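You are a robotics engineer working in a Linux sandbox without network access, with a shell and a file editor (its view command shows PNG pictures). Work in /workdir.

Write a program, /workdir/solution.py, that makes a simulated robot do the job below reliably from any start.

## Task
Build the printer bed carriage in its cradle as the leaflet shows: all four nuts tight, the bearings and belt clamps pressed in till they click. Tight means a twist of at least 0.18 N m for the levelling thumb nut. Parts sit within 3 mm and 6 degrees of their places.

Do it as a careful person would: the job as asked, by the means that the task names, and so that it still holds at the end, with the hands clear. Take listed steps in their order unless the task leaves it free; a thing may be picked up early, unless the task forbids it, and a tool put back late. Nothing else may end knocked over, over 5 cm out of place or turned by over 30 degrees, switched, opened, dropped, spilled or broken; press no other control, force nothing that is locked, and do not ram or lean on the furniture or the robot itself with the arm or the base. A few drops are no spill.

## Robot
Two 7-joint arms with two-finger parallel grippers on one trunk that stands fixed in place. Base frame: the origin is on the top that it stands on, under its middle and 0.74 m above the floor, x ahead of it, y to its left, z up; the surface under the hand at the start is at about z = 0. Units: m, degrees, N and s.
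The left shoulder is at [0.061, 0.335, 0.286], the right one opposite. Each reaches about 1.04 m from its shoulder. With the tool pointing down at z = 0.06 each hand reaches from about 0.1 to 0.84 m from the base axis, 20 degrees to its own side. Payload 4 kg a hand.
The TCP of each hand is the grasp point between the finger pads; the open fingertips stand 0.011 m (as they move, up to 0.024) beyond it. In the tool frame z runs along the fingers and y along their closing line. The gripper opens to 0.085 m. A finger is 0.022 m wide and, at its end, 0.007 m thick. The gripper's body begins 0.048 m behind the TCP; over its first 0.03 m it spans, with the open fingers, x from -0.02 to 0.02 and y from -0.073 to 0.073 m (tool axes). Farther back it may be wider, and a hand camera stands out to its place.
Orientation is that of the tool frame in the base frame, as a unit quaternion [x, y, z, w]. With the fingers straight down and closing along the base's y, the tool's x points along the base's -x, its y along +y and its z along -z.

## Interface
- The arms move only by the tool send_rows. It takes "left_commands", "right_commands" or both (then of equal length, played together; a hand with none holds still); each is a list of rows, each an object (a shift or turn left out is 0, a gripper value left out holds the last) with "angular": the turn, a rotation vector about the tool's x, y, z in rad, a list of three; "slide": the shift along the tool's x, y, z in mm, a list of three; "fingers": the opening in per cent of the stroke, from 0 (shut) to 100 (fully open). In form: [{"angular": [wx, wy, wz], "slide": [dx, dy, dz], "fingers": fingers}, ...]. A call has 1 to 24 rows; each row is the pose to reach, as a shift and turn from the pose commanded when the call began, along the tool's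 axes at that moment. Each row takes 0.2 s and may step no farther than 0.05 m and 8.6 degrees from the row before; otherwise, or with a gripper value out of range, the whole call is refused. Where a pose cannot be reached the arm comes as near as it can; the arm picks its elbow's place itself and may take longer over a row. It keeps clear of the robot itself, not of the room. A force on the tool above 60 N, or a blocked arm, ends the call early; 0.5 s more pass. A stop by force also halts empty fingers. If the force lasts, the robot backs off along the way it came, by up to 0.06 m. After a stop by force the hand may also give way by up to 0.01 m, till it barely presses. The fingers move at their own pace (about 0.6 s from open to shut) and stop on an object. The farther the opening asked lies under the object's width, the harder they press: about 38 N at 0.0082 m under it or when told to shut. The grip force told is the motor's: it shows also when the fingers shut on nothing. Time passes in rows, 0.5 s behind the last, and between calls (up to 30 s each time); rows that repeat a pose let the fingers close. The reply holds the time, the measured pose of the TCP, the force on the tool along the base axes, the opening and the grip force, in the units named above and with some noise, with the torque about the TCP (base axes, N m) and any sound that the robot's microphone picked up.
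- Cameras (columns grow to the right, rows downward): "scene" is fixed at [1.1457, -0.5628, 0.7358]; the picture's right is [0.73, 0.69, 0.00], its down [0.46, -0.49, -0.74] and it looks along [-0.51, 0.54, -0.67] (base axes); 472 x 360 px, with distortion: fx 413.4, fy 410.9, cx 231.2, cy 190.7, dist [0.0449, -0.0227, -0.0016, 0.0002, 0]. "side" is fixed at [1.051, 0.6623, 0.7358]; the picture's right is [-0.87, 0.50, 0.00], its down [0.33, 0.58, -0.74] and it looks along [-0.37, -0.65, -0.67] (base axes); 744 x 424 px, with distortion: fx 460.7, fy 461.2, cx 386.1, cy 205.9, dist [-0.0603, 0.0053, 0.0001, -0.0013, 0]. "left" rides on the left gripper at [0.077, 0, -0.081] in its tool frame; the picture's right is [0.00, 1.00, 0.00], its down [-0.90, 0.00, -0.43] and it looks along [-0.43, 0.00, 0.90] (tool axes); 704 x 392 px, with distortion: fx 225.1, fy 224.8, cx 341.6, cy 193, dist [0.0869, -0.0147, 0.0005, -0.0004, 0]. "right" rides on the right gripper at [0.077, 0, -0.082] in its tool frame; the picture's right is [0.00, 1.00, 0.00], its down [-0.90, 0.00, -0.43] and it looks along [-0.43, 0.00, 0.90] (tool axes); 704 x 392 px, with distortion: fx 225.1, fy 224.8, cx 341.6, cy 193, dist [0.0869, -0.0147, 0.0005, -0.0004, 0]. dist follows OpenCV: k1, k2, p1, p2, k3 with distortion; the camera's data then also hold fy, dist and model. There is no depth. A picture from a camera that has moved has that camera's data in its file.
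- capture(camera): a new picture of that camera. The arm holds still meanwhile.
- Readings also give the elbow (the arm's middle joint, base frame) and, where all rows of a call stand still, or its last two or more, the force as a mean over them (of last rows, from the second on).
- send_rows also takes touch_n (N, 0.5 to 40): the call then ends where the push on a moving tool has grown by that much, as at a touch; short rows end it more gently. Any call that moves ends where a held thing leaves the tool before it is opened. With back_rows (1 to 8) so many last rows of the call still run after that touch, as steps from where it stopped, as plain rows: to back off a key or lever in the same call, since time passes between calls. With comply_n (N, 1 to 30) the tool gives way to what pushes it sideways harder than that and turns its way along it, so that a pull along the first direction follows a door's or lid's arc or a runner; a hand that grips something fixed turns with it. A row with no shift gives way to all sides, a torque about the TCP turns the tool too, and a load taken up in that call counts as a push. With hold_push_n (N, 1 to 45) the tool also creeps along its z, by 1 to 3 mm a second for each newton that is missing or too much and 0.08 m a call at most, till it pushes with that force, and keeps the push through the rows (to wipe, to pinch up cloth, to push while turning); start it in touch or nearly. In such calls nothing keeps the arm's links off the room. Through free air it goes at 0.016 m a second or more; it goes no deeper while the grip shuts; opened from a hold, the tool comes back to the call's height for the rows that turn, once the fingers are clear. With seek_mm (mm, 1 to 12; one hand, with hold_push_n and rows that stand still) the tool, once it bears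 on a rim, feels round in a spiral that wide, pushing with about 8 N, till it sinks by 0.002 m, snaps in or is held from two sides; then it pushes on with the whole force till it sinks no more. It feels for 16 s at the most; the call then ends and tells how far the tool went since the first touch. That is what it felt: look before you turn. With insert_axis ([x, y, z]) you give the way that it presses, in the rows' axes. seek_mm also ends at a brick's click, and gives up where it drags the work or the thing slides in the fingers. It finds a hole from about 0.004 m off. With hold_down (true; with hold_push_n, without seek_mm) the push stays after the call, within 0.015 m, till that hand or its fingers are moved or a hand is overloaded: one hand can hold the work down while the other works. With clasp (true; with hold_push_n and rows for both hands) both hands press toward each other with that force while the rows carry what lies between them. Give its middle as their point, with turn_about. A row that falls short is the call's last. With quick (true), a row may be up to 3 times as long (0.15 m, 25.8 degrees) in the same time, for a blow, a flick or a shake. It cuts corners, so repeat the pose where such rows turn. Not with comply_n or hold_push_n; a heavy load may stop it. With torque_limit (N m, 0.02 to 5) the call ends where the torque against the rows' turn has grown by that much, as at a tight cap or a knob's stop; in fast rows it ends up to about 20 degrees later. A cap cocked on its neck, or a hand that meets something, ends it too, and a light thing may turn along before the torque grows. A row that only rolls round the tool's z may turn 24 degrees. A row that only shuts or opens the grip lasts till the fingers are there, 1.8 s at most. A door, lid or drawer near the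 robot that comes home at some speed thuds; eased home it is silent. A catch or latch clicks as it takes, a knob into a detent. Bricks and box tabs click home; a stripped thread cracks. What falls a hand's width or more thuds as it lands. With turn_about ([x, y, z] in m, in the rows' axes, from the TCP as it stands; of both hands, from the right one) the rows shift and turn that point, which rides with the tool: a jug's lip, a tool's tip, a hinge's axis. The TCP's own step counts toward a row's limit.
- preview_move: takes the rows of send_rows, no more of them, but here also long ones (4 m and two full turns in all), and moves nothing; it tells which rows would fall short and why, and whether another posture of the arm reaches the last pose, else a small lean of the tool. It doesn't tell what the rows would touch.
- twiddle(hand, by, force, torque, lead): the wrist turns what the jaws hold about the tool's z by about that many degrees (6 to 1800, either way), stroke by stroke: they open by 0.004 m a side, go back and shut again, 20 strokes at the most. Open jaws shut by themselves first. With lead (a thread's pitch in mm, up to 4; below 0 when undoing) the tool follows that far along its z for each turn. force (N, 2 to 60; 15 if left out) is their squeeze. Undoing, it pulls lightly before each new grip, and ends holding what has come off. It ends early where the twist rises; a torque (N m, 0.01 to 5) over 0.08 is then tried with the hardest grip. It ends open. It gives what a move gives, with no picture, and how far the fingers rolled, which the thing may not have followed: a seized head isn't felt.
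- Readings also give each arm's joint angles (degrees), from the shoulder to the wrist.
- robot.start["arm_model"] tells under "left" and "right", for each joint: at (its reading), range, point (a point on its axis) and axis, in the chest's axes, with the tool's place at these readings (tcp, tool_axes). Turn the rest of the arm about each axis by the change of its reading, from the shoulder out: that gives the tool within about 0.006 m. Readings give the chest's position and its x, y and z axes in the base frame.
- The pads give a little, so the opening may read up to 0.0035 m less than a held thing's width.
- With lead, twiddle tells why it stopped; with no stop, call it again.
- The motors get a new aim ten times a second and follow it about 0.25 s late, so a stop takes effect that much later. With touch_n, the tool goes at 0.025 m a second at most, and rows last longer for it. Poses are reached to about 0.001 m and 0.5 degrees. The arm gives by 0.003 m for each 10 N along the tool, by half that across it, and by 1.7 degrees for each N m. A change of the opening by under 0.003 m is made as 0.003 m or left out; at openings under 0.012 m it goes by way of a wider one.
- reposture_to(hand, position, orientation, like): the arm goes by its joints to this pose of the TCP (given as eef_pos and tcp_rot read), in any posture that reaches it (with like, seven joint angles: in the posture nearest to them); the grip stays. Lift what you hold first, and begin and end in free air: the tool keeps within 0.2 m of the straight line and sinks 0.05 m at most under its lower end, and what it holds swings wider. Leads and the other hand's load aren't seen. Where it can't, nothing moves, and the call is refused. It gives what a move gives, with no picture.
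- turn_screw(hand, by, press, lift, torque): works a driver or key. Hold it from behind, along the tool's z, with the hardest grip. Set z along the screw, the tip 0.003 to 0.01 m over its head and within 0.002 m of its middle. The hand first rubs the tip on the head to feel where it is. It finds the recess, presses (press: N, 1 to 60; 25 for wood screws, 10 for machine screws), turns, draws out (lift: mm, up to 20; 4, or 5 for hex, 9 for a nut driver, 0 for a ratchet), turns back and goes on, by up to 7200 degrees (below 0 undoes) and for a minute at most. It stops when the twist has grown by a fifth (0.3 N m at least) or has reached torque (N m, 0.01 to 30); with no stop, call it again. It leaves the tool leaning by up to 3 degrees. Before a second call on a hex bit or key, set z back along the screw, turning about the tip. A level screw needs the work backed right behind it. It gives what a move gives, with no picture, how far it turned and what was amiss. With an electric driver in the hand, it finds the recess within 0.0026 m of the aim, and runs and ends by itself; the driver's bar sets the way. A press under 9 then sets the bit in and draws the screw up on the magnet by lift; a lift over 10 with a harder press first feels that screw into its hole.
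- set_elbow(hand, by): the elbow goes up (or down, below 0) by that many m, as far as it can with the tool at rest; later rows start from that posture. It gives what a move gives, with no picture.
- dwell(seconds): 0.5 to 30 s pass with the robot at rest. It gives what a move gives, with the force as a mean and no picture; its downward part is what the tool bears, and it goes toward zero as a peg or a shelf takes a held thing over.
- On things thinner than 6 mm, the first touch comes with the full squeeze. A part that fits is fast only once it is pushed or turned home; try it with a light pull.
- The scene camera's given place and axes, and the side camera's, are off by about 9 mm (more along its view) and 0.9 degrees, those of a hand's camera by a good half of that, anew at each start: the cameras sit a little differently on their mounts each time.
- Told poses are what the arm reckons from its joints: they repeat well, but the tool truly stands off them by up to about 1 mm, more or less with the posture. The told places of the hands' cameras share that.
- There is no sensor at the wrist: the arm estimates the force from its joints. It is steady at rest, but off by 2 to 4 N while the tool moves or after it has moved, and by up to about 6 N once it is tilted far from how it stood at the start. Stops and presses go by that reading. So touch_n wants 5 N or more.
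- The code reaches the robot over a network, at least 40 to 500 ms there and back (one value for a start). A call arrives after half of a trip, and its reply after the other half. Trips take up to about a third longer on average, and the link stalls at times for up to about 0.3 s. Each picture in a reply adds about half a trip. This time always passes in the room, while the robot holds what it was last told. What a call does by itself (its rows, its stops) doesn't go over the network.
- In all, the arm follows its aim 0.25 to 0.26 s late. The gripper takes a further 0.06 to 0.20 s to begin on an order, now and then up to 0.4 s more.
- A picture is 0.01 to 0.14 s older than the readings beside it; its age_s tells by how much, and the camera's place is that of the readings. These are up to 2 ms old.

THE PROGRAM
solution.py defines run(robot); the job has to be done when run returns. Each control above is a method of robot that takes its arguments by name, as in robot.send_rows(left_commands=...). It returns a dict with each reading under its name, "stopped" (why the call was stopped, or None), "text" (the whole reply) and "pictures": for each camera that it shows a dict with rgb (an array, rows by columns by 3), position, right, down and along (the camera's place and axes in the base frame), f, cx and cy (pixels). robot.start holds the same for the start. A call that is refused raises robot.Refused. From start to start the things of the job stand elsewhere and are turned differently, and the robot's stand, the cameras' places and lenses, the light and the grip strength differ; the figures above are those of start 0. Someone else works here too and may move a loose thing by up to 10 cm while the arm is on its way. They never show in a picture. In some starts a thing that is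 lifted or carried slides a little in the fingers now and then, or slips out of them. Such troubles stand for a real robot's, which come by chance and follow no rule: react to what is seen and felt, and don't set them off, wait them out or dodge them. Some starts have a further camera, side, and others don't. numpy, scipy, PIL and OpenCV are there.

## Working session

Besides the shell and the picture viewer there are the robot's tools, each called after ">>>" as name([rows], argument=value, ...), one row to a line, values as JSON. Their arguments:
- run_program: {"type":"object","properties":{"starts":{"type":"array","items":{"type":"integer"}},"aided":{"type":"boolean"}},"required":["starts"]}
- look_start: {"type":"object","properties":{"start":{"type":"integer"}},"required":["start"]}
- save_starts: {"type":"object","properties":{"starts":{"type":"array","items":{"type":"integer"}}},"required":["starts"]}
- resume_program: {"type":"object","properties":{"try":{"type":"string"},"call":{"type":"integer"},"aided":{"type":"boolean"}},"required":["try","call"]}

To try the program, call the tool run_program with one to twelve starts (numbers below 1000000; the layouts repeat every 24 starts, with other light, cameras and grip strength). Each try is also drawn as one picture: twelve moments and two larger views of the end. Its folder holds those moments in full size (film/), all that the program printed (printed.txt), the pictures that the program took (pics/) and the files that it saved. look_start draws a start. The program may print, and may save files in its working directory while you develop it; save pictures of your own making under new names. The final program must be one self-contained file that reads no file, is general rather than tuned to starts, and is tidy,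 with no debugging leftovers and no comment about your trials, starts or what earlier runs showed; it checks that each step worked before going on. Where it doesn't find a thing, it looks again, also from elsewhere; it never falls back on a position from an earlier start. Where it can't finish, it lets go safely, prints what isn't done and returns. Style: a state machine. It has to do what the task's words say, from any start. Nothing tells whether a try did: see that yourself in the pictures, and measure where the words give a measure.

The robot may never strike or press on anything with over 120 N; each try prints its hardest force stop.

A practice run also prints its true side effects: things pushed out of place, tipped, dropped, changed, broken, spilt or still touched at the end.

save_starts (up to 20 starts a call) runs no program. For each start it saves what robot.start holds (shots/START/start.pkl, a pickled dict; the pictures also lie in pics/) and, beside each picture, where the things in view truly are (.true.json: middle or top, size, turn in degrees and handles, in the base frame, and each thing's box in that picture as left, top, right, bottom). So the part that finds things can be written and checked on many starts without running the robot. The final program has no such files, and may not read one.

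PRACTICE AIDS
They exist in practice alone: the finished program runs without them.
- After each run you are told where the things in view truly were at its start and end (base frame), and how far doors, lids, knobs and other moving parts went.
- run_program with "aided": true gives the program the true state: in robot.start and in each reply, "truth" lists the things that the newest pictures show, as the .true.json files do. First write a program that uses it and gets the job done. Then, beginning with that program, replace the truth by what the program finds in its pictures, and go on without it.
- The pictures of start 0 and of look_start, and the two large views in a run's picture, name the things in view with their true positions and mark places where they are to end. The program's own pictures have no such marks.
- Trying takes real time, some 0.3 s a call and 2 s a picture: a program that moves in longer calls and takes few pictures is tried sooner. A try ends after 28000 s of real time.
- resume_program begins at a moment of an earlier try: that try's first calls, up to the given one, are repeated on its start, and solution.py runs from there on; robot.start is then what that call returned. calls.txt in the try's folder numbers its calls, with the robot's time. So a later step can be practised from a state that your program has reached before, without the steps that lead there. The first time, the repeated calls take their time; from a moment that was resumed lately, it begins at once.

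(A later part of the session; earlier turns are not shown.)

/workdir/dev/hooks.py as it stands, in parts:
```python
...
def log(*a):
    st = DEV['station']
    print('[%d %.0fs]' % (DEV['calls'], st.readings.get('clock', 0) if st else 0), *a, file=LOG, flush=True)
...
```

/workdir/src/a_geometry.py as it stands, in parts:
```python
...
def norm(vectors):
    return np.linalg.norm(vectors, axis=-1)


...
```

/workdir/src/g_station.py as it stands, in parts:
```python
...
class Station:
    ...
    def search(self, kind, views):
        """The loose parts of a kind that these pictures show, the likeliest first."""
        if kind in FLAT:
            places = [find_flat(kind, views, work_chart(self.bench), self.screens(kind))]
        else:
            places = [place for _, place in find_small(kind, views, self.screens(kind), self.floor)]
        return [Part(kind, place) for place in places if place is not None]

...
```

```bash
cd /workdir && cat src/h_plan.py src/i_handle.py src/j_job.py
```

```text
# ---------------------------------------------------------------- planning how a part gets to its place

JAW_GAP = 0.004
Move = namedtuple("Move", "arm grasp start end goal cost")


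def over(tool):
    """The pose from which the hand looks at a part before taking it."""
    return raised(tool, 0.022) @ shift(z=-0.025)


def free_spots(station, part):
    """Some well spread places on the bare bench where a part can be set down and taken anew."""
    grid = carry(station.bench, [(x, y, 0.01) for x in np.arange(-0.28, 0.11, 0.02)
                                 for y in np.arange(-0.42, 0.43, 0.02)])
    radius = norm(np.vstack(part.kind.bulk) - middle_of(part.kind.bulk)).max()
    room = station.obstacles(None, [part], parked=True)
    gaps = room.gaps(np.column_stack([grid, np.full(len(grid), radius)]))
    stretch = sum(np.abs(norm(grid[:, :2] - arm.kinematics.shoulder[:2]) - 0.48) for arm in station.working)
    spots = []
    for index in np.argsort(0.1 * stretch - np.minimum(gaps, 0.08)):
        if gaps[index] > 0.022 and all(norm(grid[index] - spot) > 0.11 for spot in spots):
            spots.append(grid[index])
    return [shift(*spot[:2]) for spot in spots[:6]]


def plan_move(station, part, goals, final=None):
    """The first move of the cheapest chain of moves that takes a part to one of the goals.

    Between moves the part is set down on a free spot, in any way that it can lie. In the graph of the search,
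    each place of the part is joined to each hold (an arm and a grasp) that works there. If a `final` hold is
    given, only that one may be used at the goals.
    """
    kind = part.kind
    stages = [spot @ spin(Z, yaw) @ rest for spot in free_spots(station, part) for rest in kind.rests
              for yaw in np.arange(0, 360, 20 if len(kind.symmetries) < 4 or tilt_of(rest) > 0.1 else 360) * DEG]
    places = np.array([part.pose, *goals, *stages])
    holds = list(product(station.working, kind.grasps))
    rooms = {arm: station.obstacles(arm, [part], parked=True) for arm in station.working}
    hands = [np.vstack([hand_balls(grasp.width + gap) for gap in (0, 2 * JAW_GAP)]) for _, grasp in holds]

    tools = places[:, None, None] @ np.array(kind.symmetries) @ np.array([grasp.tool for _, grasp in holds])[:, None]
    costs = np.full(tools.shape[:3], np.inf)
    for index, (arm, grasp) in enumerate(holds):
        heights = tools[:, index, :, 2] @ np.column_stack([hands[index][:, :3], np.ones(len(hands[index]))]).T
        above = (heights - hands[index][:, 3]).min(-1) > 0.5 * MM
        if final is not None and not (arm is final.arm and grasp is final.grasp):
            above[1:1 + len(goals)] = False
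        if above.any():
            strains = [arm.kinematics.solve(raised(tools[:, index][above], lift))[1] for lift in (0.0, 0.04)]
            costs[:, index][above] = 0.7 + grasp.cost + station.failed_holds[arm, id(grasp)] + np.maximum(*strains)

    def works(place, hold, turn):
        arm, tool = holds[hold][0], tools[place, hold, turn]
        return all(arm.fits(step, rooms[arm], hands[hold], 0.5 * MM) for step in (tool, raised(tool, 0.012), over(tool)))

    checked = set()
    for _ in range(600):
        graph = np.zeros((len(places) + len(holds),) * 2)
        graph[:len(places), len(places):] = np.nan_to_num(costs.min(2), posinf=0)
        totals, before = dijkstra(graph, directed=False, indices=0, return_predecessors=True)
        goal = int(np.argmin(totals[1:1 + len(goals)]))
        if np.isinf(totals[1 + goal]):
            break
        chain = [1 + goal]
        while chain[0] != 0:
            chain.insert(0, before[chain[0]])
        links = [(min(pair), max(pair) - len(places)) for pair in zip(chain, chain[1:])]
        links = [(*link, int(costs[link].argmin())) for link in links]
        for link in set(links) - checked:
            while np.isfinite(costs[link]) and not works(*link):
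                costs[link] = np.inf
                link = (*link[:2], int(costs[link[:2]].argmin()))
            checked.add(link)
        if all(np.isfinite(costs[link]) for link in links):
            arm, grasp = holds[links[0][1]]
            return Move(arm, grasp, tools[links[0]], tools[links[1]], goal if len(links) == 2 else None,
                        totals[1 + goal])
    raise Trouble(f"no hand can take the {kind.name} to its place")


Swing = namedtuple("Swing", "arm grasp yaw span")


def plan_swing(station, place):
    """How a hand can turn a nut at this place: clockwise from `yaw` through `span`.

    Far studs are out of reach for an upright hand, so the hand leans and swings round the stud on a cone.
    """
    choices = []
    for arm, grasp in product(station.working, NUT.grasps):
        tools = np.array([place @ turn @ grasp.tool for turn in ANY_TURN])
        strains = np.maximum(*(arm.kinematics.solve(raised(tools, lift))[1] for lift in (0.0, 0.04)))
        for first, steps in product(range(len(tools)), (4, 6, 8)):
            sweep = np.arange(first, first - steps - 1, -1)
            choices.append((strains[sweep].max() + 3 * grasp.cost + 5 / steps, arm, grasp, tools[sweep]))
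    rooms = {arm: station.obstacles(arm, [nut for nut in station.of_kind(NUT) if apart(nut.pose, place) < 0.01],
                                    parked=True) for arm in station.working}
    for cost, arm, grasp, tools in sorted(choices, key=lambda choice: choice[0]):
        hand = hand_balls(grasp.width + 2 * JAW_GAP)
        if np.isfinite(cost) and all(arm.fits(tool, rooms[arm], hand, MM) for tool in (*tools, over(tools[0]))):
            return Swing(arm, grasp, yaw_of(tools[0] @ inverse(grasp.tool)), (len(tools) - 1) * 15 * DEG)
    raise Trouble("no hand can turn a nut there")
# ---------------------------------------------------------------- handling parts

IN_THE_HAND = np.array([2, 0.5, 2, 1, 6, 1])
TOUCH = 6


class Hold:
    """A part in a hand; `seat` is its pose in the tool frame, and `seen` how it showed when it was taken."""

    def __init__(self, station, part, move):
        self.station, self.part, self.arm, self.grasp = station, part, move.arm, move.grasp
        self.seat = self.seen = inverse(move.grasp.tool)
        self.origin, self.landing = move.start @ self.seat, move.end @ self.seat
        self.opening = move.grasp.width + 2 * JAW_GAP
        part.pose = self.origin

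    @property
    def gripping(self):
        return self.arm.reading("grasp_force") > 5 and self.arm.opening > 0.004

    def tool_for(self, place):
        return place @ inverse(self.seat)

    def approach(self):
        """Looks at the part from close by and brings the open fingers down round it."""
        station, part, arm = self.station, self.part, self.arm
        station.make_way(arm)
        arm.set_fingers(self.opening)
        arm.travel(over(self.tool_for(part.pose)), station.obstacles(arm))
        expected = part.pose
        station.measure(part, [arm.capture()])
        if apart(part.pose, expected) > 0.008:
            raise Trouble(f"the {part.kind.name} has moved")
        self.origin, tool = part.pose, self.tool_for(part.pose)
        arm.settle(raised(tool, 0.012))
        if arm.follow([tool], stride=0.002, touch_n=TOUCH) and not arm.near(tool, 0.002):
            raise Trouble(f"the fingers met something beside the {part.kind.name}")

    def take(self):
        arm, kind = self.arm, self.part.kind
        self.approach()
        arm.set_fingers(0.0)
        if abs(arm.opening - self.grasp.width + 0.001) > 0.003:
            arm.set_fingers(max(self.opening, arm.opening + 2 * JAW_GAP))
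            raise Trouble(f"the fingers missed the {kind.name}")
        self.seat = self.seen = pose((inverse(arm.tool) @ self.tool_for(self.origin))[:3, 3] * (1, 0, 1)) @ self.seat
        self.seen = self.sight(arm.capture()).pose
        if kind in FLAT:
            self.seat = self.seen
        arm.load = moved_balls(self.seat, balls_of(kind.bulk))
        arm.go(raised(arm.aim, 0.02), stride=0.006)
        self.feel()

    def feel(self):
        if not self.gripping:
            raise Trouble(f"the {self.part.kind.name} slipped out of the fingers")

    def sight(self, view):
        """How the part sits in the hand, going by a picture."""
        found = fit([view], self.part.kind.layers, view.tool @ self.seen, view.tool, IN_THE_HAND, (8, 4, 2, 2))
        return found._replace(pose=inverse(view.tool) @ found.pose)

    def bring_over(self, place, height):
        """Takes the part over a place; gives a picture from there, and follows the part if it has slid."""
        self.arm.travel(self.tool_for(raised(place, height)), self.station.obstacles(self.arm, [self.part]))
        view = self.arm.capture()
        self.feel()
        found = self.sight(view)
        if self.part.kind in FLAT and found.support > 0.5:
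            self.seat = self.seen = found.pose
        self.part.pose = view.tool @ self.seat
        return view

    def height_over(self, place):
        self.part.pose = self.arm.tool @ self.seat
        return self.part.pose[2, 3] - place[2, 3]

    def lower(self, place, start):
        """Lowers the part straight to a place till it bears; gives how far over that place it is then."""
        self.arm.settle(self.tool_for(raised(place, start)))
        self.feel()
        self.arm.follow([self.tool_for(raised(place, -0.002))], stride=0.0015, touch_n=TOUCH)
        return self.height_over(place)

    def insert(self, place, depth):
        """Lowers the part into its seat, feeling for the way in if it bears on the rim; gives the height left."""
        arm, self.station.clicked = self.arm, False
        if self.lower(place, depth + 0.004) > depth / 2:
            arm.send([arm.aim] * 3, seek_mm=3, hold_push_n=8, insert_axis=(-arm.aim[2, :3]).tolist())
        return self.height_over(place)

    def let_go(self):
        self.arm.set_fingers(max(self.opening, self.arm.opening + 2 * JAW_GAP))
        self.arm.load = np.zeros((0, 4))
        tool = self.arm.aim
        self.arm.go(raised(tool, 0.012), over(tool), stride=0.008)

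    def put_down(self, place):
        self.bring_over(place, 0.02)
        if self.lower(place, 0.01) > 0.008:
            raise Trouble(f"something is in the way of the {self.part.kind.name}")
        self.let_go()
        self.part.pose = place


def press_home(station, part):
    """Presses on a part with shut fingertips, harder each time, till it clicks."""
    top = np.append(part.middle[:2], np.vstack(part.solids)[:, 2].max())
    choices = [(arm, pose(top) @ turn @ pinch(0, lean, 0, (0 if lean else PAD_HALF_WIDTH / MM, 0)).tool, lean)
               for arm in station.working for turn in ANY_TURN for lean in LEANS]
    costs = [3 * lean ** 2 + max(arm.kinematics.solve([raised(tool, 0.02), raised(tool, -0.03)])[1])
             + 0.2 * apart(arm.tool, tool) for arm, tool, lean in choices]
    for index in np.argsort(costs)[:np.isfinite(costs).sum()]:
        arm, tool, _ = choices[index]
        if arm.fits(tool, station.obstacles(arm, [part], parked=True), hand_balls(0.0), 0.003):
            break
    else:
        raise Trouble(f"no hand can press on the {part.kind.name}")
    station.make_way(arm)
    arm.set_fingers(0.0)
    arm.travel(raised(tool, 0.02), station.obstacles(arm))
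    for force in (24, 32, 40):
        arm.go(raised(tool, 0.005), stride=0.01)
        arm.follow([raised(tool, -0.04)], stride=0.002, touch_n=force)
        if station.clicked:
            break
    arm.go(raised(tool, 0.03), stride=0.01)


THREAD_LEAD = 0.0008
TIGHT = 0.2
NUT_SQUEEZE = 33


def tighten(swing, axis):
    """Turns a nut down its stud, stroke by stroke, till the pads slip on it; the hand starts round the nut.

    `axis` is the pose of the nut when it is down. The twist is how much the torque drops as the fingers open.
    """
    arm, width = swing.arm, swing.grasp.width
    angles = np.linspace(swing.yaw, swing.yaw - swing.span, int(swing.span / (8.2 * DEG)) + 2)
    height = (arm.aim @ inverse(swing.grasp.tool))[2, 3] - axis[2, 3]
    bite, twists = 0.007, []
    for _ in range(int(11 * 2 * np.pi / swing.span)):
        sweep = [pose(axis[:3, 3] + max(height, 0) * Z, Z * angle) @ swing.grasp.tool for angle in angles]
        stroke = [raised(tool, -MM) for tool in sweep[1:] + 4 * sweep[-1:]]
        if arm.send(sweep[::-1] if twists else sweep[:1]) or arm.send([arm.aim, *stroke], fingers=width - bite):
            raise Trouble("the hand was stopped while it turned a nut")
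        if abs(arm.opening - width + 0.001) > 0.003:
            raise Trouble("the nut is not between the fingers")
        bite = np.clip(bite * NUT_SQUEEZE / max(arm.reading("grasp_force"), 1), 0.004, 0.012)
        loaded = arm.reading("torque")[2]
        arm.send([arm.aim] * 5, fingers=width + 2 * JAW_GAP)
        twists.append(loaded - arm.reading("torque")[2])
        height -= THREAD_LEAD * swing.span / (2 * np.pi)
        if len(twists) >= 3 and np.median(twists[-3:]) > TIGHT:
            return
    raise Trouble("a nut does not get tight")
# ---------------------------------------------------------------- the job

PATIENCE = 8


class Job:
    """The state machine. Each state is a method that does one step, checks it and returns the next state."""

    def __init__(self, robot):
        self.station = Station(robot)
        self.hold = None
        self.swing = None
        self.troubles = 0

    def run(self, state):
        while state is not None:
            try:
                state = state()
            except Trouble as trouble:
                state = self.after(trouble)

    def after(self, trouble):
        print(f"Trouble: {trouble}.")
        self.troubles += 1
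        return self.recover if self.troubles <= PATIENCE else self.finish

    # ------------------------------------------------------------ what is due

    def base_of(self, kind):
        return self.station.of_kind(ASSEMBLY[kind].base)[0]

    def free_seats(self, kind):
        frame = self.station.cradle if kind is BED else self.base_of(kind).pose
        taken = [part.pose for part in self.station.of_kind(kind) if part.fitted]
        return [frame @ seat for seat in ASSEMBLY[kind].seats
                if all(apart(frame @ seat, place) > 0.015 for place in taken)]

    @property
    def due(self):
        """The kind of part that the leaflet's first unfinished step is about."""
        for kind in ASSEMBLY:
            if sum(part.fast for part in self.station.of_kind(kind)) < kind.count:
                return kind
        return None

    @property
    def unfastened(self):
        return next((part for part in self.station.parts if part.fitted and not part.fast), None)

    @property
    def in_the_way(self):
        return next((part for part in self.station.parts if not part.fitted and part.kind in SMALL
                     and part.kind is not self.due and covers(self.station.cradle, [BOARD], part.middle, 0.005)), None)

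    def choose(self):
        if self.due is None:
            return self.finish
        if self.unfastened is not None:
            return self.tighten_nut if self.due is NUT else self.press_in
        if not self.station.loose(self.due):
            return self.look_again
        if self.in_the_way is not None:
            return self.clear_cradle
        return self.fit_nut if self.due is NUT else self.fit_part

    # ------------------------------------------------------------ looking round

    def locate(self):
        """Finds the cradle, and so which arms have work to do."""
        station = self.station
        pictures = dict(station.robot.start["pictures"])
        views = [arm.view_of(pictures.pop(arm.hand)) for arm in station.arms]
        station.set_cradle(find_cradle(views + [View(picture) for picture in pictures.values()]))
        station.working = [arm for arm in station.arms
                           if norm(arm.kinematics.shoulder[:2] - station.cradle[:2, 3]) < 0.88]
        return self.calibrate

    def calibrate(self):
        station = self.station
        for arm in station.working:
            station.unfold(arm)
        views = [view for arm in station.working for view in station.calibrate(arm)]
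        station.leaflet = find_leaflet(views, station.bench)
        station.take_stock(views)
        return self.choose

    def survey(self):
        station = self.station
        views = [view for arm in station.working for view in station.view_bench(arm, OVERVIEW, 0.33)]
        station.take_stock(views)
        return self.choose

    def look_again(self):
        """Goes over the bench from lower down till the part that is due shows."""
        station = self.station
        station.take_stock([view for arm in station.working for view in station.view_bench(arm, CLOSE_VIEWS, 0.24)])
        if not station.loose(self.due):
            raise Trouble(f"no {self.due.name} is in sight")
        return self.choose

    # ------------------------------------------------------------ assembling

    def take(self, parts, goals, final=None):
        """Takes one of these parts, and sets it down and takes it anew till it is held right for a goal."""
        station = self.station
        part = parts[self.troubles % len(parts)]
        if part.kind in (BEARING, CLAMP):
            station.inspect(part)
        for _ in range(5):
            move = plan_move(station, part, goals, final)
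            self.hold = Hold(station, part, move)
            self.hold.take()
            if move.goal is not None:
                return self.hold
            self.hold.put_down(self.hold.landing)
        raise Trouble(f"the {part.kind.name} does not come to lie right")

    def clear_cradle(self):
        part = self.in_the_way
        hold = self.take([part], [spot @ spin(Z, yaw * DEG) @ part.kind.rests[0]
                                  for spot in free_spots(self.station, part) for yaw in (0, 45, 90, 135)])
        hold.put_down(hold.landing)
        self.hold = None
        self.station.measure(part, [hold.arm.capture()])
        return self.choose

    def fit_part(self):
        """Lays the bed, a spring, the plate, a bearing or a belt clamp into its seat."""
        station, kind = self.station, self.due
        depth = ASSEMBLY[kind].depth
        hold = self.take(station.loose(kind), self.free_seats(kind))
        view = hold.bring_over(hold.landing, depth + 0.01)
        if kind is BED:
            place = hold.arm.cradle @ inverse(station.cradle) @ hold.landing
        else:
            base = self.base_of(kind)
            seat = inverse(base.pose) @ hold.landing
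            station.measure(base, [view])
            place = base.pose @ seat
        if hold.insert(place, depth) > depth / 2:
            raise Trouble(f"the {kind.name} does not go in")
        hold.let_go()
        part, self.hold = hold.part, None
        part.pose = place
        if kind not in (BEARING, CLAMP):
            station.measure(part, [hold.arm.capture()])
            if apart(part.pose, place) > 0.004:
                raise Trouble(f"the {kind.name} lies beside its place")
            part.fast, self.troubles = True, 0
        part.fitted = True
        return self.choose

    def press_in(self):
        part = self.unfastened
        if not self.station.clicked:
            press_home(self.station, part)
        part.fitted = part.fast = self.station.clicked
        if not part.fast:
            raise Trouble(f"the {part.kind.name} does not click in")
        self.troubles = 0
        return self.choose

    def fit_nut(self):
        """Sets a nut on a stud, aiming by pictures of the bed from both ends of the hand's swing."""
        station, bed = self.station, self.base_of(NUT)
        goal = self.free_seats(NUT)[0]
        seat, swing = inverse(bed.pose) @ goal, plan_swing(station, raised(goal, -NUT_ENTRY))
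        nuts = sorted(station.loose(NUT), key=lambda nut: norm(nut.middle - swing.arm.kinematics.shoulder))
        hold = self.take(nuts, [goal], swing)
        station.measure(bed, [hold.bring_over(pose(goal[:3, 3], Z * yaw), 0.018)
                              for yaw in (swing.yaw - swing.span, swing.yaw)])
        place = pose((bed.pose @ seat)[:3, 3], Z * swing.yaw)
        if hold.insert(place, ASSEMBLY[NUT].depth) > 0.008:
            raise Trouble("the thumb nut does not go on its stud")
        hold.part.pose = shift(*(hold.part.pose + place)[:2, 3] / 2, place[2, 3] - NUT_ENTRY)
        hold.part.fitted, self.swing = True, swing
        hold.arm.load = np.zeros((0, 4))
        return self.tighten_nut

    def tighten_nut(self):
        station, nut = self.station, self.unfastened
        if self.hold is None:
            tool = pose(nut.pose[:3, 3], Z * self.swing.yaw) @ self.swing.grasp.tool
            self.hold = Hold(station, nut, Move(self.swing.arm, self.swing.grasp, tool, tool, 0, 0.0))
            self.hold.approach()
        tighten(self.swing, nut.pose)
        nut.fast, self.troubles = True, 0
        self.hold.let_go()
        self.hold = None
        return self.choose

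    # ------------------------------------------------------------ when things go wrong

    def free_hands(self):
        """Sets down what is held and draws the hand back."""
        hold, self.hold = self.hold, None
        if hold is None:
            return
        self.station.failed_holds[hold.arm, id(hold.grasp)] += 0.4
        try:
            if hold.gripping and not hold.part.fitted:
                hold.arm.go(raised(hold.arm.aim, 0.035), stride=0.006)
                hold.put_down(hold.origin)
                return
        except Trouble as trouble:
            print(f"Trouble: {trouble}.")
        hold.let_go()

    def recover(self):
        self.free_hands()
        return self.survey

    def finish(self):
        self.troubles = PATIENCE
        try:
            self.free_hands()
            for arm in self.station.working:
                self.station.park(arm)
        except Trouble as trouble:
            print(f"Trouble: {trouble}.")
        for kind in ASSEMBLY:
            done = sum(part.fast for part in self.station.of_kind(kind))
            if done < kind.count:
                print(f"Not done: {kind.name}, {done} of {kind.count} fitted.")
        if self.due is None:
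            print("The bed carriage is built.")


def run(robot):
    job = Job(robot)
    job.run(job.locate)
```

```bash
cd /workdir && for f in dev/build.py dev/hooks.py dev/x_job.py dev/x_off.py dev/sum.py dev/load.py dev/t_b.py dev/t_plan.py dev/sv.py dev/truth.py; do echo "#### $f"; cat $f; done
```

```text
#### dev/build.py
import sys,glob,base64,pickle
files=[a for a in sys.argv[1:] if a.endswith('.py')]; states=[a for a in sys.argv[1:] if a.endswith('.pkl')]
parts=[open(f).read().rstrip('\n')+'\n' for f in sorted(glob.glob('/workdir/src/*.py'))]+[open('/workdir/dev/'+f).read() for f in files]
for s in states:
    d=open(s,'rb').read(); parts.append('RESUME = %r\n'%base64.b64encode(d).decode()); print('resume at call',pickle.loads(d)[0])
src='\n\n'.join(parts)
compile(src,'solution.py','exec')
open('/workdir/solution.py','w').write(src); print(len(src.splitlines()),'lines')
#### dev/hooks.py
# ---- development hooks
import pickle, time, traceback, base64, zlib, io
np.set_printoptions(precision=2, suppress=True, linewidth=200)
DEV = {'calls': 0, 'views': 0, 'station': None}
LOG = open('log.txt', 'w')
KINDS = {k.name: k for k in (*FLAT, *SMALL)}
def log(*a):
    st = DEV['station']
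    print('[%d %.0fs]' % (DEV['calls'], st.readings.get('clock', 0) if st else 0), *a, file=LOG, flush=True)
def say(*a):
    log(*a); print(*a)
def show6(T):
    return '(%s | %s)' % (' '.join('%.1f' % v for v in T[:3, 3] * 1e3), ' '.join('%.1f' % v for v in turn_of(T) / DEG))
def truth_of(st, name, near):
    ts = [t for t in st.readings.get('truth', []) if name in t['name']]
    if not ts: return None
    t = min(ts, key=lambda t: norm(np.array(t['centre'])[:2] - near[:2]))
    return t['centre'], t['yaw'], t['tilt']
_capture = Arm.capture
def _dev_capture(self):
    robot = self.station.robot
    self.rest()
    reply = robot.capture(camera=self.hand); DEV['calls'] += 1
    if 'truth' in reply: self.station.readings['truth'] = reply['truth']
    view = self.view_of(reply['pictures'][self.hand])
    DEV['views'] += 1
    view.number = DEV['views']
    ok, png = cv2.imencode('.png', reply['pictures'][self.hand]['rgb'])
    pickle.dump({**view.__dict__, 'rgb': png, 'maps': {}, 'hand': self.hand, 'opening': self.opening, 'joints': self.joints, 'gains': self.gains,
                 'truth': reply.get('truth'), 'state': freeze(self.station)}, open(f'view{view.number:03d}.pkl', 'wb'))
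    log('view', view.number, self.hand)
    return view
Arm.capture = _dev_capture
_call = Station.call
def _dev_call(self, name, **a):
    DEV['station'] = self
    DEV['calls'] += 1
    r = _call(self, name, **a)
    hand = a.get('hand') or ('left' if 'left_commands' in a else 'right' if 'right_commands' in a else None)
    arm = [x for x in self.arms if x.hand == hand]
    extra = {k: v for k, v in a.items() if k not in ('left_commands', 'right_commands', 'position', 'orientation', 'like', 'hand')}
    known = {k for k in r if k.startswith(('left_', 'right_', 'chest'))} | {'text', 'pictures', 'truth', 'clock', 'stopped'} | {k for k in r if 'allow a turn' in k}
    if name == 'dwell' and a['seconds'] == 0.5: return r
    log(name, hand, len(a.get(f'{hand}_commands', ())) or '', extra or '', *([np.round(arm[0].tool[:3, 3] * 1e3, 1), 'F', arm[0].reading('force'), 'T', arm[0].reading('torque'), 'w%.1f' % (arm[0].opening * 1e3), 'g%.0f' % arm[0].reading('grasp_force')] if arm else []),
        (r['stopped'] or '')[:110], {k: r[k] for k in r if k not in known} or '')
    return r
Station.call = _dev_call
_measure = Station.measure
def _dev_measure(self, part, views, *a, **k):
    before = part.pose
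    try: r = _measure(self, part, views, *a, **k)
    except Trouble as e:
        log('measure failed', e); raise
    log('measure', part.kind.name, 'sup %.2f n %d' % (r.support, r.count), 'moved', show6(inverse(pose(before[:3, 3])) @ part.pose @ inverse(before) @ pose(before[:3, 3])), 'mid', part.middle * 1e3, 'yaw %.1f' % (yaw_of(part.pose) / DEG), 'truth', truth_of(self, part.kind.name, part.middle))
    return r
Station.measure = _dev_measure
class _P(pickle.Pickler):
    def persistent_id(self, o):
        if isinstance(o, Kind): return ('kind', o.name)
        if DEV['station'] is not None and o is DEV['station'].robot: return ('robot', '')
        if isinstance(o, type) and globals().get(o.__name__) is o and o.__module__ == Station.__module__: return ('class', o.__name__)
        return None
def freeze(obj):
    st = DEV['station']
    if st is None: return None
    keep = st.readings; st.readings = {k: v for k, v in keep.items() if k not in ('pictures', 'text')}
    f = io.BytesIO()
    try: _P(f).dump(obj)
    finally: st.readings = keep
    return zlib.compress(f.getvalue())
def thaw(data, robot):
    class U(pickle.Unpickler):
        def persistent_load(self, p): return KINDS[p[1]] if p[0] == 'kind' else robot if p[0] == 'robot' else globals()[p[1]]
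    return U(io.BytesIO(zlib.decompress(data))).load()
def checkpoint(name, obj):
    pickle.dump((DEV['calls'], freeze(obj)), open(f'state_{name}.pkl', 'wb')); log('CHECKPOINT', name, DEV['calls'])
def resumed(robot):
    if 'RESUME' not in globals(): return None
    DEV['calls'], data = pickle.loads(base64.b64decode(RESUME))
    obj = thaw(data, robot)
    st = obj[0] if isinstance(obj, tuple) else getattr(obj, 'station', obj)
    for a in st.arms:
        if not hasattr(a, 'aim'): a.aim = a.tool
    DEV['station'] = st
    return obj
_sight = Hold.sight
def _dev_sight(self, view):
    f = _sight(self, view)
    mid = carry(view.tool @ self.seat, middle_of(self.part.kind.bulk))
    t = truth_of(self.station, self.part.kind.name, mid)
    log('sight', self.part.kind.name, 'sup %.2f n %d' % (f.support, f.count), 'slip', show6(f.pose @ inverse(self.seen)), 'true-seat', t and ((np.array(t[0]) - mid) * 1e3, t[2]))
    return f
Hold.sight = _dev_sight
_plan = plan_move
def plan_move(station, part, *a, **k):
    t = time.time(); m = _plan(station, part, *a, **k)
    f = lambda T: round(np.degrees(np.arctan2(T[2, 0], -T[2, 2])))
    log('PLAN', part.kind.name, m.arm.hand, 'w%.0f' % (m.grasp.width * 1e3), 'lean', f(m.start), f(m.end), 'from', m.start[:3, 3] * 1e3, 'to', m.end[:3, 3] * 1e3, 'goal', m.goal, 'cost %.1f' % m.cost, '%.1fs' % (time.time() - t))
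    return m
_insert = Hold.insert
def _dev_insert(self, place, depth):
    r = _insert(self, place, depth); log('INSERT', self.part.kind.name, '%.1f' % (r * 1e3), 'off', (self.part.pose - place)[:2, 3] * 1e3); return r
Hold.insert = _dev_insert
#### dev/x_job.py
_tighten = tighten
def tighten(swing, axis):
    rec = []; arm = swing.arm; sf = Arm.send
    def spy(self, poses, fingers=None, **k):
        a = self.reading('torque')[2], self.reading('grasp_force'); r = sf(self, poses, fingers, **k)
        if len(poses) == 5: rec.append((*a, self.reading('torque')[2]))
        return r
    Arm.send = spy
    try: _tighten(swing, axis)
    finally:
        Arm.send = sf
        log('TIGHTEN', arm.hand, 'span %.0f' % (swing.span / DEG), 'turns %.1f' % (len(rec) * swing.span / 2 / np.pi), 'g%.0f' % (rec[-1][1] if rec else 0), 'twist', ' '.join('%.0f' % (100 * (a - b)) for a, g, b in rec), '| loaded', ' '.join('%.0f' % (100 * a) for a, g, b in rec))
def dev_run(job, state):
    n = 0
    while state is not None:
        name = state.__name__
        if name != 'choose': log('STATE', name, getattr(job.due, 'name', None))
        if name == 'choose' and job.station.cradle is not None:
            checkpoint('c%04d' % DEV['calls'], job)
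        try: state = state()
        except Trouble as e:
            log('TROUBLE', e); state = quiet(job.after, e)
            n += 1
            if n > globals().get('MAX_TROUBLES', 6): say('too many'); return
_stock = Station.take_stock
def _dev_stock(self, views):
    _stock(self, views); log('STOCK', [(p.kind.name.split()[-1], *np.round(p.middle * 1e3).astype(int).tolist()) for p in self.parts if not p.fitted])
Station.take_stock = _dev_stock
def run(robot):
    try:
        job = resumed(robot)
        if job is None:
            job = Job(robot); DEV['station'] = job.station; state = job.locate
        else:
            if not isinstance(job, Job):
                st = job[0] if isinstance(job, tuple) else job
                st.clicked = False; st.failed_holds = Counter()
                for p in st.parts: p.fast = p.fitted
                job = Job.__new__(Job); job.__dict__.update(station=st, hold=None, swing=None, views=[], troubles=0)
            state = job.choose
        if 'prepare' in globals(): state = prepare(job) or state
        dev_run(job, state)
        import resource; log('END', 'rss', resource.getrusage(0).ru_maxrss // 1024, 'cpu %.0f' % time.process_time())
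    except Exception:
        log(traceback.format_exc()); print(traceback.format_exc()[-500:])

def quiet(f, *a):
    import contextlib
    with contextlib.redirect_stdout(io.StringIO()): return f(*a)
#### dev/x_off.py
_ins2 = Hold.insert
RNG = np.random.default_rng(1)
def _off_insert(self, place, depth):
    a = RNG.uniform(0, 6.28); r = {'heated bed': 2.2, 'levelling spring': 2.8, 'carriage plate': 1.8, 'thumb nut': 2.0, 'linear bearing': 2.5, 'belt clamp': 2.2}[self.part.kind.name] * MM
    log('OFFSET', r * np.cos(a) * 1e3, r * np.sin(a) * 1e3)
    return _ins2(self, shift(r * np.cos(a), r * np.sin(a)) @ place, depth)
Hold.insert = _off_insert
#### dev/sum.py
# sum.py run-prefix [-v]
import glob,sys,re
for d in sorted(glob.glob(f'/workdir/runs/{sys.argv[1]}*'),key=lambda d:int(d.split('start')[1])):
    try: L=open(d+'/log.txt').read().split('\n')
    except Exception: print(d,'no log'); continue
    ins=[l.split('INSERT ')[1].split(' off')[0].split() for l in L if 'INSERT' in l]
    g=[int(m) for l in L for m in re.findall(r' g(\d+) ',l)]
    print('==',d.split('/')[-1],L[-2][:60] if len(L)>1 else '','| grip',max(g or [0]),'| moves',sum('PLAN' in l for l in L),'seeks',sum("'seek_mm'" in l for l in L))
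    print('   ins',' '.join(i[-2][:2]+i[-1] for i in ins),'| nuts',' '.join(re.search(r'turns (\S+)',l).group(1)+'/'+l.split(' |')[0].split()[-1] for l in L if 'TIGHTEN' in l))
    for l in L:
        if 'TROUBLE' in l or 'Error' in l or ('heard' in l and 'snap' not in l): print('   ',l[:20] if 'heard' in l else '', l[l.index('heard'):][:60] if 'heard' in l else l[:130])
#### dev/load.py
import glob,pickle,sys,time
exec(''.join(open(f).read()+'\n' for f in sorted(glob.glob('/workdir/src/*.py'))))
from truth import truth
np.set_printoptions(precision=3,suppress=True,linewidth=200)
def loadview(run,n):
    v=View.__new__(View); v.__dict__.update(pickle.load(open(f'/workdir/runs/{run}/view{n:03d}.pkl','rb')))
    if v.rgb.ndim<3: v.raw=cv2.imdecode(v.rgb,1); v.rgb=v.raw; v.balance(v.gains); return v
    if 'raw' not in v.__dict__: v.raw=v.rgb
    v.rgb=v.raw.astype(np.float32); v.maps={}; return v
import zlib,io
def thaw(data):
    K={k.name:k for k in (*FLAT,*SMALL)}
    class U(pickle.Unpickler):
        def persistent_load(self,p): return K[p[1]] if p[0]=='kind' else None if p[0]=='robot' else globals()[p[1]]
    return U(io.BytesIO(zlib.decompress(data))).load()
def show6(T): return '(%s | %s)' % (' '.join('%.1f' % v for v in T[:3, 3] * 1e3), ' '.join('%.1f' % v for v in turn_of(T) / DEG))
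def show(ims,cols=2,scale=1,out='/workdir/v/a.png'):
    ims=[np.asarray(i) for i in ims]
    ims=[(np.clip(i,0,1)*255).astype(np.uint8) if i.dtype!=np.uint8 else i for i in ims]
    ims=[np.dstack([i]*3) if i.ndim==2 else i for i in ims]
    ims=[cv2.resize(i,None,fx=scale,fy=scale,interpolation=cv2.INTER_AREA if scale<1 else cv2.INTER_CUBIC) for i in ims]
    H=max(i.shape[0] for i in ims);W=max(i.shape[1] for i in ims)
    im=np.zeros((H*((len(ims)+cols-1)//cols),W*cols,3),np.uint8)
    for k,i in enumerate(ims): im[k//cols*H:k//cols*H+i.shape[0],k%cols*W:k%cols*W+i.shape[1]]=i
    cv2.imwrite(out,im[:,:,::-1])
SURVEYS={int(r.split('start')[1]):r.split('/')[-1] for r in sorted(glob.glob('/workdir/runs/00[78]_*'))}
def survey(s):
    info=pickle.load(open(f'/workdir/runs/{SURVEYS[s]}/info.pkl','rb'))
    for h,i in info.items():
        for k in('calib','survey'):
            i[k]=[loadview(SURVEYS[s],n) for n in i[k]]
            for v in i[k]: v.correct(i['correction'])
    return info

def oldview(run,name,hand):
    d=pickle.load(open(f'/workdir/runs/{run}/{name}.pkl','rb'))
    info=pickle.load(open('/workdir/runs/007_start0/info2.pkl','rb'))
    v=View(d['pic'],info[hand][0],np.array([1.08,1,.94])); v.raw=d['pic']['rgb']
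    v.tool=pose(d['pos'],Rotation.from_matrix(d['rot']).as_rotvec()); v.screens=placed(v.tool,finger_solids(0.085)); return v
def draw(v,layers,place,screens=(),zoom=3,half=None,at=None):
    im=cv2.resize(v.raw,None,fx=zoom,fy=zoom,interpolation=cv2.INTER_CUBIC); allp=[]
    for L,c in zip(layers,[(0,255,255),(255,0,255),(255,255,0)]):
        pts,_=outline(v,placed(place,L.solids),[*placed(place,L.screens),*v.screens,*screens])
        if not len(pts): continue
        px=v.project(pts); allp.append(px)
        for p in (px+0.5)*zoom-0.5: cv2.circle(im,(int(round(p[0]*16)),int(round(p[1]*16))),12,c,-1,cv2.LINE_AA,4)
    if half:
        c=v.project(place[:3,3]) if at is None else at
        if allp and at is None: a=np.vstack(allp); c=(a.min(0)+a.max(0))/2
        h=np.broadcast_to(half,2)
        x,y=np.clip(c,h,v.size-h).astype(int); im=im[(y-h[1])*zoom:(y+h[1])*zoom,(x-h[0])*zoom:(x+h[0])*zoom]
    return im
def survey2(s):
    """survey views with the joint calibration and colour gains"""
    import os
    info=survey(s); f=f'/workdir/runs/{SURVEYS[s]}/info2.pkl'
    if not os.path.exists(f): pickle.dump({h:calibrate(i['calib']+i['survey'],i['cradle']) for h,i in info.items()},open(f,'wb'))
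    for h,(c,C) in pickle.load(open(f,'rb')).items():
        i=info[h]; i['correction'],i['cradle']=c,C
        for v in i['calib']+i['survey']: v.correct(c)
        i['gains']=colour_gains(i['calib'],C)
        for v in i['calib']+i['survey']: v.balance(i['gains'])
    return info
#### dev/t_b.py
from load import *
def state(run,n=-1):
    f=sorted(glob.glob(f'/workdir/runs/{run}/state_c*.pkl'))[n]
    return thaw(pickle.load(open(f,'rb'))[1])
if __name__=='__main__':
  for run in ('020_start1','020_start4','020_start5'):
    job=state(run); st=job.station
    goal=job.free_seats(BEARING)[0]; part=st.loose(BEARING)[0]
    print(run,goal[:3,3],[ (p.kind.name,p.middle) for p in st.loose(BEARING)])
    for arm in st.working:
        room=st.obstacles(arm,[part],parked=True)
        for g in BEARING.grasps:
            for s in BEARING.symmetries:
                T=goal@s@g.tool; strain=max(arm.kinematics.solve([T,raised(T,0.04)])[1])
                if np.isfinite(strain):
                    hand=np.vstack([hand_balls(g.width+x) for x in (0,0.008)]); B=moved_balls(T,hand); gaps=room.gaps(B)
                    print(arm.hand,g.width,round(np.degrees(np.arctan2(T[2,0],-T[2,2]))),'%.1f'%strain,'gap %.1f'%(gaps.min()*1e3),hand[gaps.argmin()]*1e3,arm.fits(over(T),room,hand,0.0005))
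#### dev/t_plan.py
from load import *
NAME={'heated bed':BED,'levelling spring':SPRING,'levelling thumb nut':NUT,'belt clamp':CLAMP,'carriage plate':PLATE,'bearing rest':REST,'linear bearing':BEARING}
cr=pickle.load(open('cradles.pkl','rb'))
def world(s):
    d=pickle.load(open(f'/workdir/shots/{s}/start.pkl','rb'))
    class R: start=d
    st=Station(R); st.set_cradle(shift(*cr[s][:2])@spin(Z,90*DEG))
    st.working=[a for a in st.arms if norm(a.kinematics.shoulder[:2]-st.cradle[:2,3])<0.88]
    for t in truth(s):
        if t['name']=='leaflet':
            a=np.radians(t['yaw']-90); st.leaflet=shift(*t['centre'][:2])@spin(Z,a)@shift(0.0965-0.005)
        elif t['name'] in NAME:
            k=NAME[t['name']]; P=spin(Z,t['yaw']*DEG)@k.rests[0]; c=carry(P,middle_of(k.bulk))
            st.parts.append(Part(k,shift(*(t['centre'][:2]-c[:2]),t['foot_top_z'][0] if k is BEARING else 0)@P))
    return st
def describe(m):
    a=m.arm; f=lambda T:'%d'%round(np.degrees(np.arctan2(T[2,0],-T[2,2])))
    return '%s%s w%d %s>%s %.1f'%(a.hand[0],'*' if m.goal is None else '',m.grasp.width*1e3,f(m.start),f(m.end),m.cost)
def do(st,part,goals,arms,o):
    for _ in range(4):
        try: m=plan_move(st,part,goals,arms)
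        except Trouble as e: o.append('FAIL'); part.pose=goals[0]; return 0
        o.append(describe(m)); part.pose=m.end@inverse(m.start)@part.pose
        if m.goal is not None: part.fitted=True; return m.goal
    o.append('LOOP'); return 0
if __name__=='__main__':
  for k in (BED,PLATE):
    room=Obstacles(); room.add(np.eye(4),k.bulk); room.add_balls(np.array([[9,9,9,0.]]))
    print(k.name,[round(room.clearance(moved_balls(g.tool,hand_balls(g.width+2*JAW_GAP)))*1e3,1) for g in k.grasps])
  for s in (map(int,sys.argv[1:]) if sys.argv[1:] else range(24)):
    st=world(s); o=[]; t0=time.time()
    for b in st.of_kind(BEARING):
        if covers(st.cradle,[BOARD],b.middle,0.02):
            o.append('OUT'); do(st,b,[sp@spin(Z,y)@BEARING.rests[0] for sp in free_spots(st,b) for y in (0,1.57)],st.working,o)
    B=raised(st.cradle,MAT_TOP); o.append('BED'); do(st,st.of_kind(BED)[0],[B],st.working,o)
    o.append('SPR'); goals=[B@shift(x*MM,y*MM,BED_TOP*MM) for x,y in STUDS]
    for p in st.of_kind(SPRING): goals.pop(do(st,p,goals,st.working,o))
    P=raised(B,0.024); o.append('PLA'); do(st,st.of_kind(PLATE)[0],[P],st.working,o)
    o.append('NUT'); goals=[B@shift(x*MM,y*MM,STUD_TOP*MM) for x,y in STUDS]
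    for g in sorted(goals,key=lambda g:g[1,3]):
        arm=st.nearest_arm(g[:3,3]); p=min([p for p in st.of_kind(NUT) if not p.fitted],key=lambda p:norm(p.middle-arm.kinematics.shoulder))
        do(st,p,[g],[arm],o); p.pose=raised(g,-0.006); p.fitted=True
    o.append('BEA'); goals=[P@shift(0,y*MM,14.5*MM) for y in(44,-44)]
    for p in st.of_kind(BEARING): goals.pop(do(st,p,goals,st.working,o))
    o.append('CLA'); goals=[P@shift(x*MM,0,4*MM) for x in(23,-23)]
    for p in st.of_kind(CLAMP): goals.pop(do(st,p,goals,st.working,o))
    print(s,' | '.join(o),'%.0fs'%(time.time()-t0),flush=True)
#### dev/sv.py
# sv.py run crop(x0,y0,x1,y1 or -) zoom cols n...
from load import *
run=sys.argv[1]; c=None if sys.argv[2]=='-' else list(map(int,sys.argv[2].split(',')))
ims=[]
for n in sys.argv[5:]:
    im=loadview(run,int(n)).raw
    if c: im=im[c[1]:c[3],c[0]:c[2]]
    ims.append(np.ascontiguousarray(im))
show(ims,int(sys.argv[4]),float(sys.argv[3]))
#### dev/truth.py
import json,glob
def truth(s):
    T={}
    for f in glob.glob(f'/workdir/shots/{s}/pics/*.true.json'):
        for t in json.load(open(f))['things']:
            T[(t['name'],tuple(t['centre']))]=t
    return [T[k] for k in sorted(T)]
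if __name__=='__main__':
    import pickle
    for s in range(24):
        d=pickle.load(open(f'/workdir/shots/{s}/start.pkl','rb'))
        print('==',s,{c:(p['rgb'].shape[:2],p['f']) for c,p in d['pictures'].items()},d['left_eef_pos'],d['right_eef_pos'],d['chest position'])
        if s<5:
          for t in truth(s): print('  ',t['name'],t['centre'],t['size'],t['yaw'],t['tilt'],t['foot_top_z'],{k:v for k,v in t.items() if k not in('name','centre','size','yaw','tilt','foot_top_z','box')})
```

```bash
cd /workdir && for s in 1 2 3 4 5 6 7 8; do echo "== $s"; grep ' sight ' runs/020_start$s/log.txt | sed -e 's/^\[[0-9]* [0-9]*s\] sight //' -e 's/levelling //' -e 's/array//' | awk '{print}' | cut -c1-150 | head -70 | awk 'NR%1==0' > /tmp/s$s.txt; wc -l /tmp/s$s.txt; done; cat /tmp/s2.txt
```

```text
== 1
30 /tmp/s1.txt
== 2
38 /tmp/s2.txt
== 3
13 /tmp/s3.txt
== 4
28 /tmp/s4.txt
== 5
30 /tmp/s5.txt
== 6
0 /tmp/s6.txt
== 7
23 /tmp/s7.txt
== 8
38 /tmp/s8.txt
heated bed sup 1.00 n 269 slip (0.2 0.0 -0.2 | -0.1 -0.5 0.3) true-seat (([ 0.11, -0.64, -0.01]), 0)
heated bed sup 1.00 n 269 slip (-0.0 0.0 -0.0 | 0.0 -0.0 -0.0) true-seat (([ 0.75, -0.47, -0.14]), 0)
spring sup 0.91 n 10 slip (1.3 0.1 1.9 | -0.1 -5.8 -0.0) true-seat (([-0.45, -0.45, -0.1 ]), 0)
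spring sup 0.91 n 10 slip (0.3 -0.0 0.6 | 0.0 -2.2 0.0) true-seat (([-0.46, -0.55, -0.  ]), 0)
spring sup 1.00 n 13 slip (0.5 0.1 1.1 | -0.1 -4.1 0.0) true-seat (([ 0.6 ,  0.37, -0.1 ]), 0)
spring sup 0.58 n 7 slip (0.2 0.1 0.3 | -0.0 -0.4 -0.0) true-seat (([ 0.59, -0.11, -0.5 ]), 0)
spring sup 0.82 n 9 slip (1.1 -0.1 1.7 | 0.1 -4.3 -0.0) true-seat (([ 0.32, -0.32, -0.  ]), 0)
spring sup 0.73 n 8 slip (0.4 -0.0 0.6 | -0.1 -1.9 -0.0) true-seat (([ 0.64, -0.17,  0.3 ]), 0)
spring sup 0.80 n 8 slip (0.7 -0.0 0.9 | 0.0 -2.8 -0.0) true-seat (([ 0.25,  0.15, -0.  ]), 0)
spring sup 0.55 n 6 slip (-0.1 0.0 -0.0 | -0.1 -0.6 -0.0) true-seat (([ 0.53, -0.18,  0.6 ]), 0)
carriage plate sup 0.80 n 578 slip (-0.2 -0.1 -0.4 | -0.3 0.4 -0.0) true-seat (([ 0.63, -0.21,  0.1 ]), 0)
carriage plate sup 0.82 n 619 slip (0.1 -0.1 -0.0 | -0.0 -0.1 0.0) true-seat (([-0.04,  0.18, -0.47]), 0)
thumb nut sup 0.89 n 41 slip (-0.8 0.1 1.2 | -0.1 -0.7 -0.0) true-seat (([1.67, 0.62, 0.58]), 1)
thumb nut sup 0.60 n 28 slip (-2.0 0.0 2.2 | 0.0 -1.0 -0.0) true-seat (([ 1.24, -0.82,  0.3 ]), 1)
thumb nut sup 0.91 n 41 slip (1.1 -0.0 -1.4 | 0.0 0.9 -0.0) true-seat (([0.66, 0.87, 0.29]), 1)
thumb nut sup 1.00 n 40 slip (-0.0 -0.1 0.2 | 0.1 0.3 0.0) true-seat (([-0.15,  0.3 ,  0.5 ]), 1)
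thumb nut sup 0.93 n 38 slip (0.6 0.0 -0.3 | -0.0 -0.7 0.0) true-seat (([-0.37, -0.79, -0.2 ]), 1)
thumb nut sup 0.95 n 38 slip (0.4 0.1 -0.3 | 0.0 -0.4 0.0) true-seat (([ 0.37,  0.28, -0.2 ]), 1)
thumb nut sup 0.97 n 39 slip (-0.2 -0.0 0.2 | 0.1 -0.3 0.0) true-seat (([ 0.35, -0.35,  0.5 ]), 0)
thumb nut sup 0.88 n 36 slip (0.6 -0.0 -0.2 | -0.0 -0.9 0.0) true-seat (([-0.24, -0.09,  0.8 ]), 0)
thumb nut sup 0.95 n 38 slip (0.6 0.1 -0.2 | -0.2 -1.6 0.0) true-seat (([ 0.23, -0.67,  0.4 ]), 0)
thumb nut sup 1.00 n 40 slip (-0.6 -0.1 0.5 | 0.0 -1.2 0.0) true-seat (([ 0.62, -0.65,  0.5 ]), 1)
thumb nut sup 0.72 n 29 slip (0.7 0.1 -0.5 | -0.1 -0.6 0.0) true-seat (([0.34, 0.47, 0.  ]), 1)
thumb nut sup 0.93 n 37 slip (0.4 0.1 -0.1 | -0.2 -0.7 0.0) true-seat (([-0.42,  0.14,  0.  ]), 1)
linear bearing sup 0.57 n 21 slip (0.5 0.0 0.8 | -0.0 -5.8 0.3) true-seat (([-0.86,  1.72, -3.04]), 10)
linear bearing sup 0.68 n 27 slip (0.1 0.3 0.2 | -0.4 -0.7 -0.5) true-seat (([ 0.4 , -2.02, -2.41]), 13)
linear bearing sup 0.80 n 20 slip (-0.3 0.3 0.0 | -0.3 0.2 -0.2) true-seat (([ 0.64, -0.24,  0.5 ]), 1)
linear bearing sup 0.54 n 14 slip (-0.2 -0.2 -0.1 | 0.3 0.7 0.2) true-seat (([-0.03, -0.92,  0.2 ]), 1)
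belt clamp sup 1.00 n 26 slip (-1.4 0.1 -0.2 | -0.0 2.4 -0.1) true-seat (([0.93, 0.92, 0.04]), 90)
belt clamp sup 1.00 n 25 slip (0.2 0.1 0.2 | -0.1 0.6 0.0) true-seat (([-0.37,  0.04, -1.  ]), 0)
belt clamp sup 0.89 n 17 slip (0.0 0.0 0.2 | -0.1 -1.3 0.0) true-seat (([-0.27,  0.12, -0.  ]), 1)
belt clamp sup 0.95 n 18 slip (0.7 -0.0 1.7 | 0.0 -3.7 0.0) true-seat (([-0.18,  0.09,  0.2 ]), 0)
belt clamp sup 0.72 n 18 slip (0.0 -0.3 0.2 | 0.2 -0.7 0.3) true-seat (([-0.18,  0.56, -0.  ]), 89)
belt clamp sup 0.96 n 24 slip (0.4 -0.1 1.0 | 0.2 -2.3 -0.0) true-seat (([-0.1 ,  0.29, -0.4 ]), 89)
belt clamp sup 1.00 n 28 slip (-0.5 0.0 -0.1 | -0.0 1.3 -0.1) true-seat (([0.05, 0.61, 0.07]), 90)
belt clamp sup 1.00 n 28 slip (-0.2 0.0 0.0 | -0.1 0.0 0.1) true-seat (([-0.16,  0.23, -1.1 ]), 0)
belt clamp sup 0.94 n 17 slip (0.3 -0.0 1.0 | 0.0 -3.0 0.0) true-seat (([ 0.2 , -0.12, -0.1 ]), 0)
belt clamp sup 0.50 n 9 slip (-2.4 0.0 -3.3 | -0.1 -2.5 0.1) true-seat (([ 0.09, -0.31, -0.  ]), 0)
```

```bash
cd /workdir && python3 - <<'E'
import re,glob
import numpy as np
for f in sorted(glob.glob('runs/0[012]*/log.txt')):
    if int(f.split('/')[1][:3])<12: continue
    for l in open(f):
        if ' sight ' in l and 'true-seat ((' in l:
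            m=re.search(r'true-seat \(\(\[(.*?)\]\), (\d+)',l)
            v=np.array([float(x) for x in m.group(1).split(',')]); t=int(m.group(2))
            if np.linalg.norm(v)>1.8 or 3<t<87: print(f.split('/')[1],l.strip()[:170])
E
cat runs/020_start2/printed.txt | tail; ls runs/020_start2 | grep -v -e view -e state
```

```text
The bed carriage is built.
calls.txt
film
film.png
log.txt
pics
printed.txt
solution.py
```

```bash
cd /workdir && python3 - <<'E'
import re,glob
import numpy as np
for f in sorted(glob.glob('runs/0[012]*/log.txt')):
    if int(f.split('/')[1][:3])<12: continue
    for l in open(f):
        if ' sight ' in l and 'true-seat (' in l:
            m=re.search(r'true-seat \(array\(\[(.*?)\]\), (\d+)',l)
            if not m: continue
            v=np.array([float(x) for x in m.group(1).split(',')]); t=int(m.group(2))
            if np.linalg.norm(v)>1.8 or 3<t<87: print(f.split('/')[1],l.strip()[:170])
E
```

```text
020_start1 [417 841s] sight thumb nut sup 0.98 n 42 slip (0.5 0.2 0.9 | -0.2 -0.1 0.0) true-seat (array([1.74, 0.64, 0.6 ]), 1)
020_start2 [241 433s] sight thumb nut sup 0.89 n 41 slip (-0.8 0.1 1.2 | -0.1 -0.7 -0.0) true-seat (array([1.67, 0.62, 0.58]), 1)
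020_start2 [710 1793s] sight linear bearing sup 0.57 n 21 slip (0.5 0.0 0.8 | -0.0 -5.8 0.3) true-seat (array([-0.86,  1.72, -3.04]), 10)
020_start2 [715 1804s] sight linear bearing sup 0.68 n 27 slip (0.1 0.3 0.2 | -0.4 -0.7 -0.5) true-seat (array([ 0.4 , -2.02, -2.41]), 13)
020_start4 [126 241s] sight levelling spring sup 1.00 n 15 slip (0.8 -0.0 1.8 | 0.0 -4.3 0.0) true-seat (array([-1.68, -0.92,  0.1 ]), 0)
020_start4 [190 360s] sight levelling spring sup 1.00 n 16 slip (0.8 0.0 1.1 | -0.2 -2.8 -0.1) true-seat (array([-2.49, -0.59,  0.02]), 0)
020_start4 [194 368s] sight levelling spring sup 0.73 n 11 slip (0.3 0.1 0.5 | -0.2 -1.7 -0.0) true-seat (array([-2.04, -0.42,  0.18]), 1)
020_start4 [223 415s] sight carriage plate sup 0.81 n 723 slip (-0.1 -0.0 0.2 | -0.2 -0.1 -0.1) true-seat (array([-2.68, -1.07, -1.96]), 0)
020_start4 [503 1166s] sight thumb nut sup 0.63 n 34 slip (0.1 -0.0 0.1 | 0.1 -0.6 -0.1) true-seat (array([-2.06, -0.26, -1.29]), 1)
020_start4 [639 1525s] sight thumb nut sup 1.00 n 51 slip (0.0 -0.0 0.2 | 0.1 -0.1 -0.0) true-seat (array([-1.4, -1.3,  0.5]), 1)
020_start4 [643 1534s] sight thumb nut sup 1.00 n 50 slip (0.6 0.0 0.4 | -0.0 -4.1 0.0) true-seat (array([-2.48, -0.06, -0.3 ]), 2)
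020_start5 [279 512s] sight thumb nut sup 0.93 n 41 slip (0.7 0.0 -0.3 | 0.1 -1.1 0.1) true-seat (array([ 1.62, -0.8 ,  0.3 ]), 0)
020_start8 [73 137s] sight heated bed sup 1.00 n 280 slip (0.0 0.1 -0.1 | 0.0 -0.0 -0.0) true-seat (array([-1.01,  1.57,  0.41]), 0)
020_start8 [95 168s] sight levelling spring sup 0.77 n 10 slip (0.3 0.3 0.6 | -0.5 -2.4 0.0) true-seat (array([-0.36,  2.15, -0.  ]), 0)
020_start8 [280 477s] sight thumb nut sup 0.96 n 43 slip (0.3 0.0 -0.1 | -0.0 -0.4 0.0) true-seat (array([-1.04,  1.91,  0.4 ]), 1)
020_start8 [914 2249s] sight belt clamp sup 1.00 n 24 slip (-0.5 0.0 0.3 | -0.1 0.9 0.1) true-seat (array([-1.41,  2.31, -0.1 ]), 90)
020_start8 [985 2390s] sight belt clamp sup 1.00 n 34 slip (0.3 0.1 0.5 | -0.3 -0.3 0.3) true-seat (array([-1.6 ,  1.62,  1.77]), 1)
```

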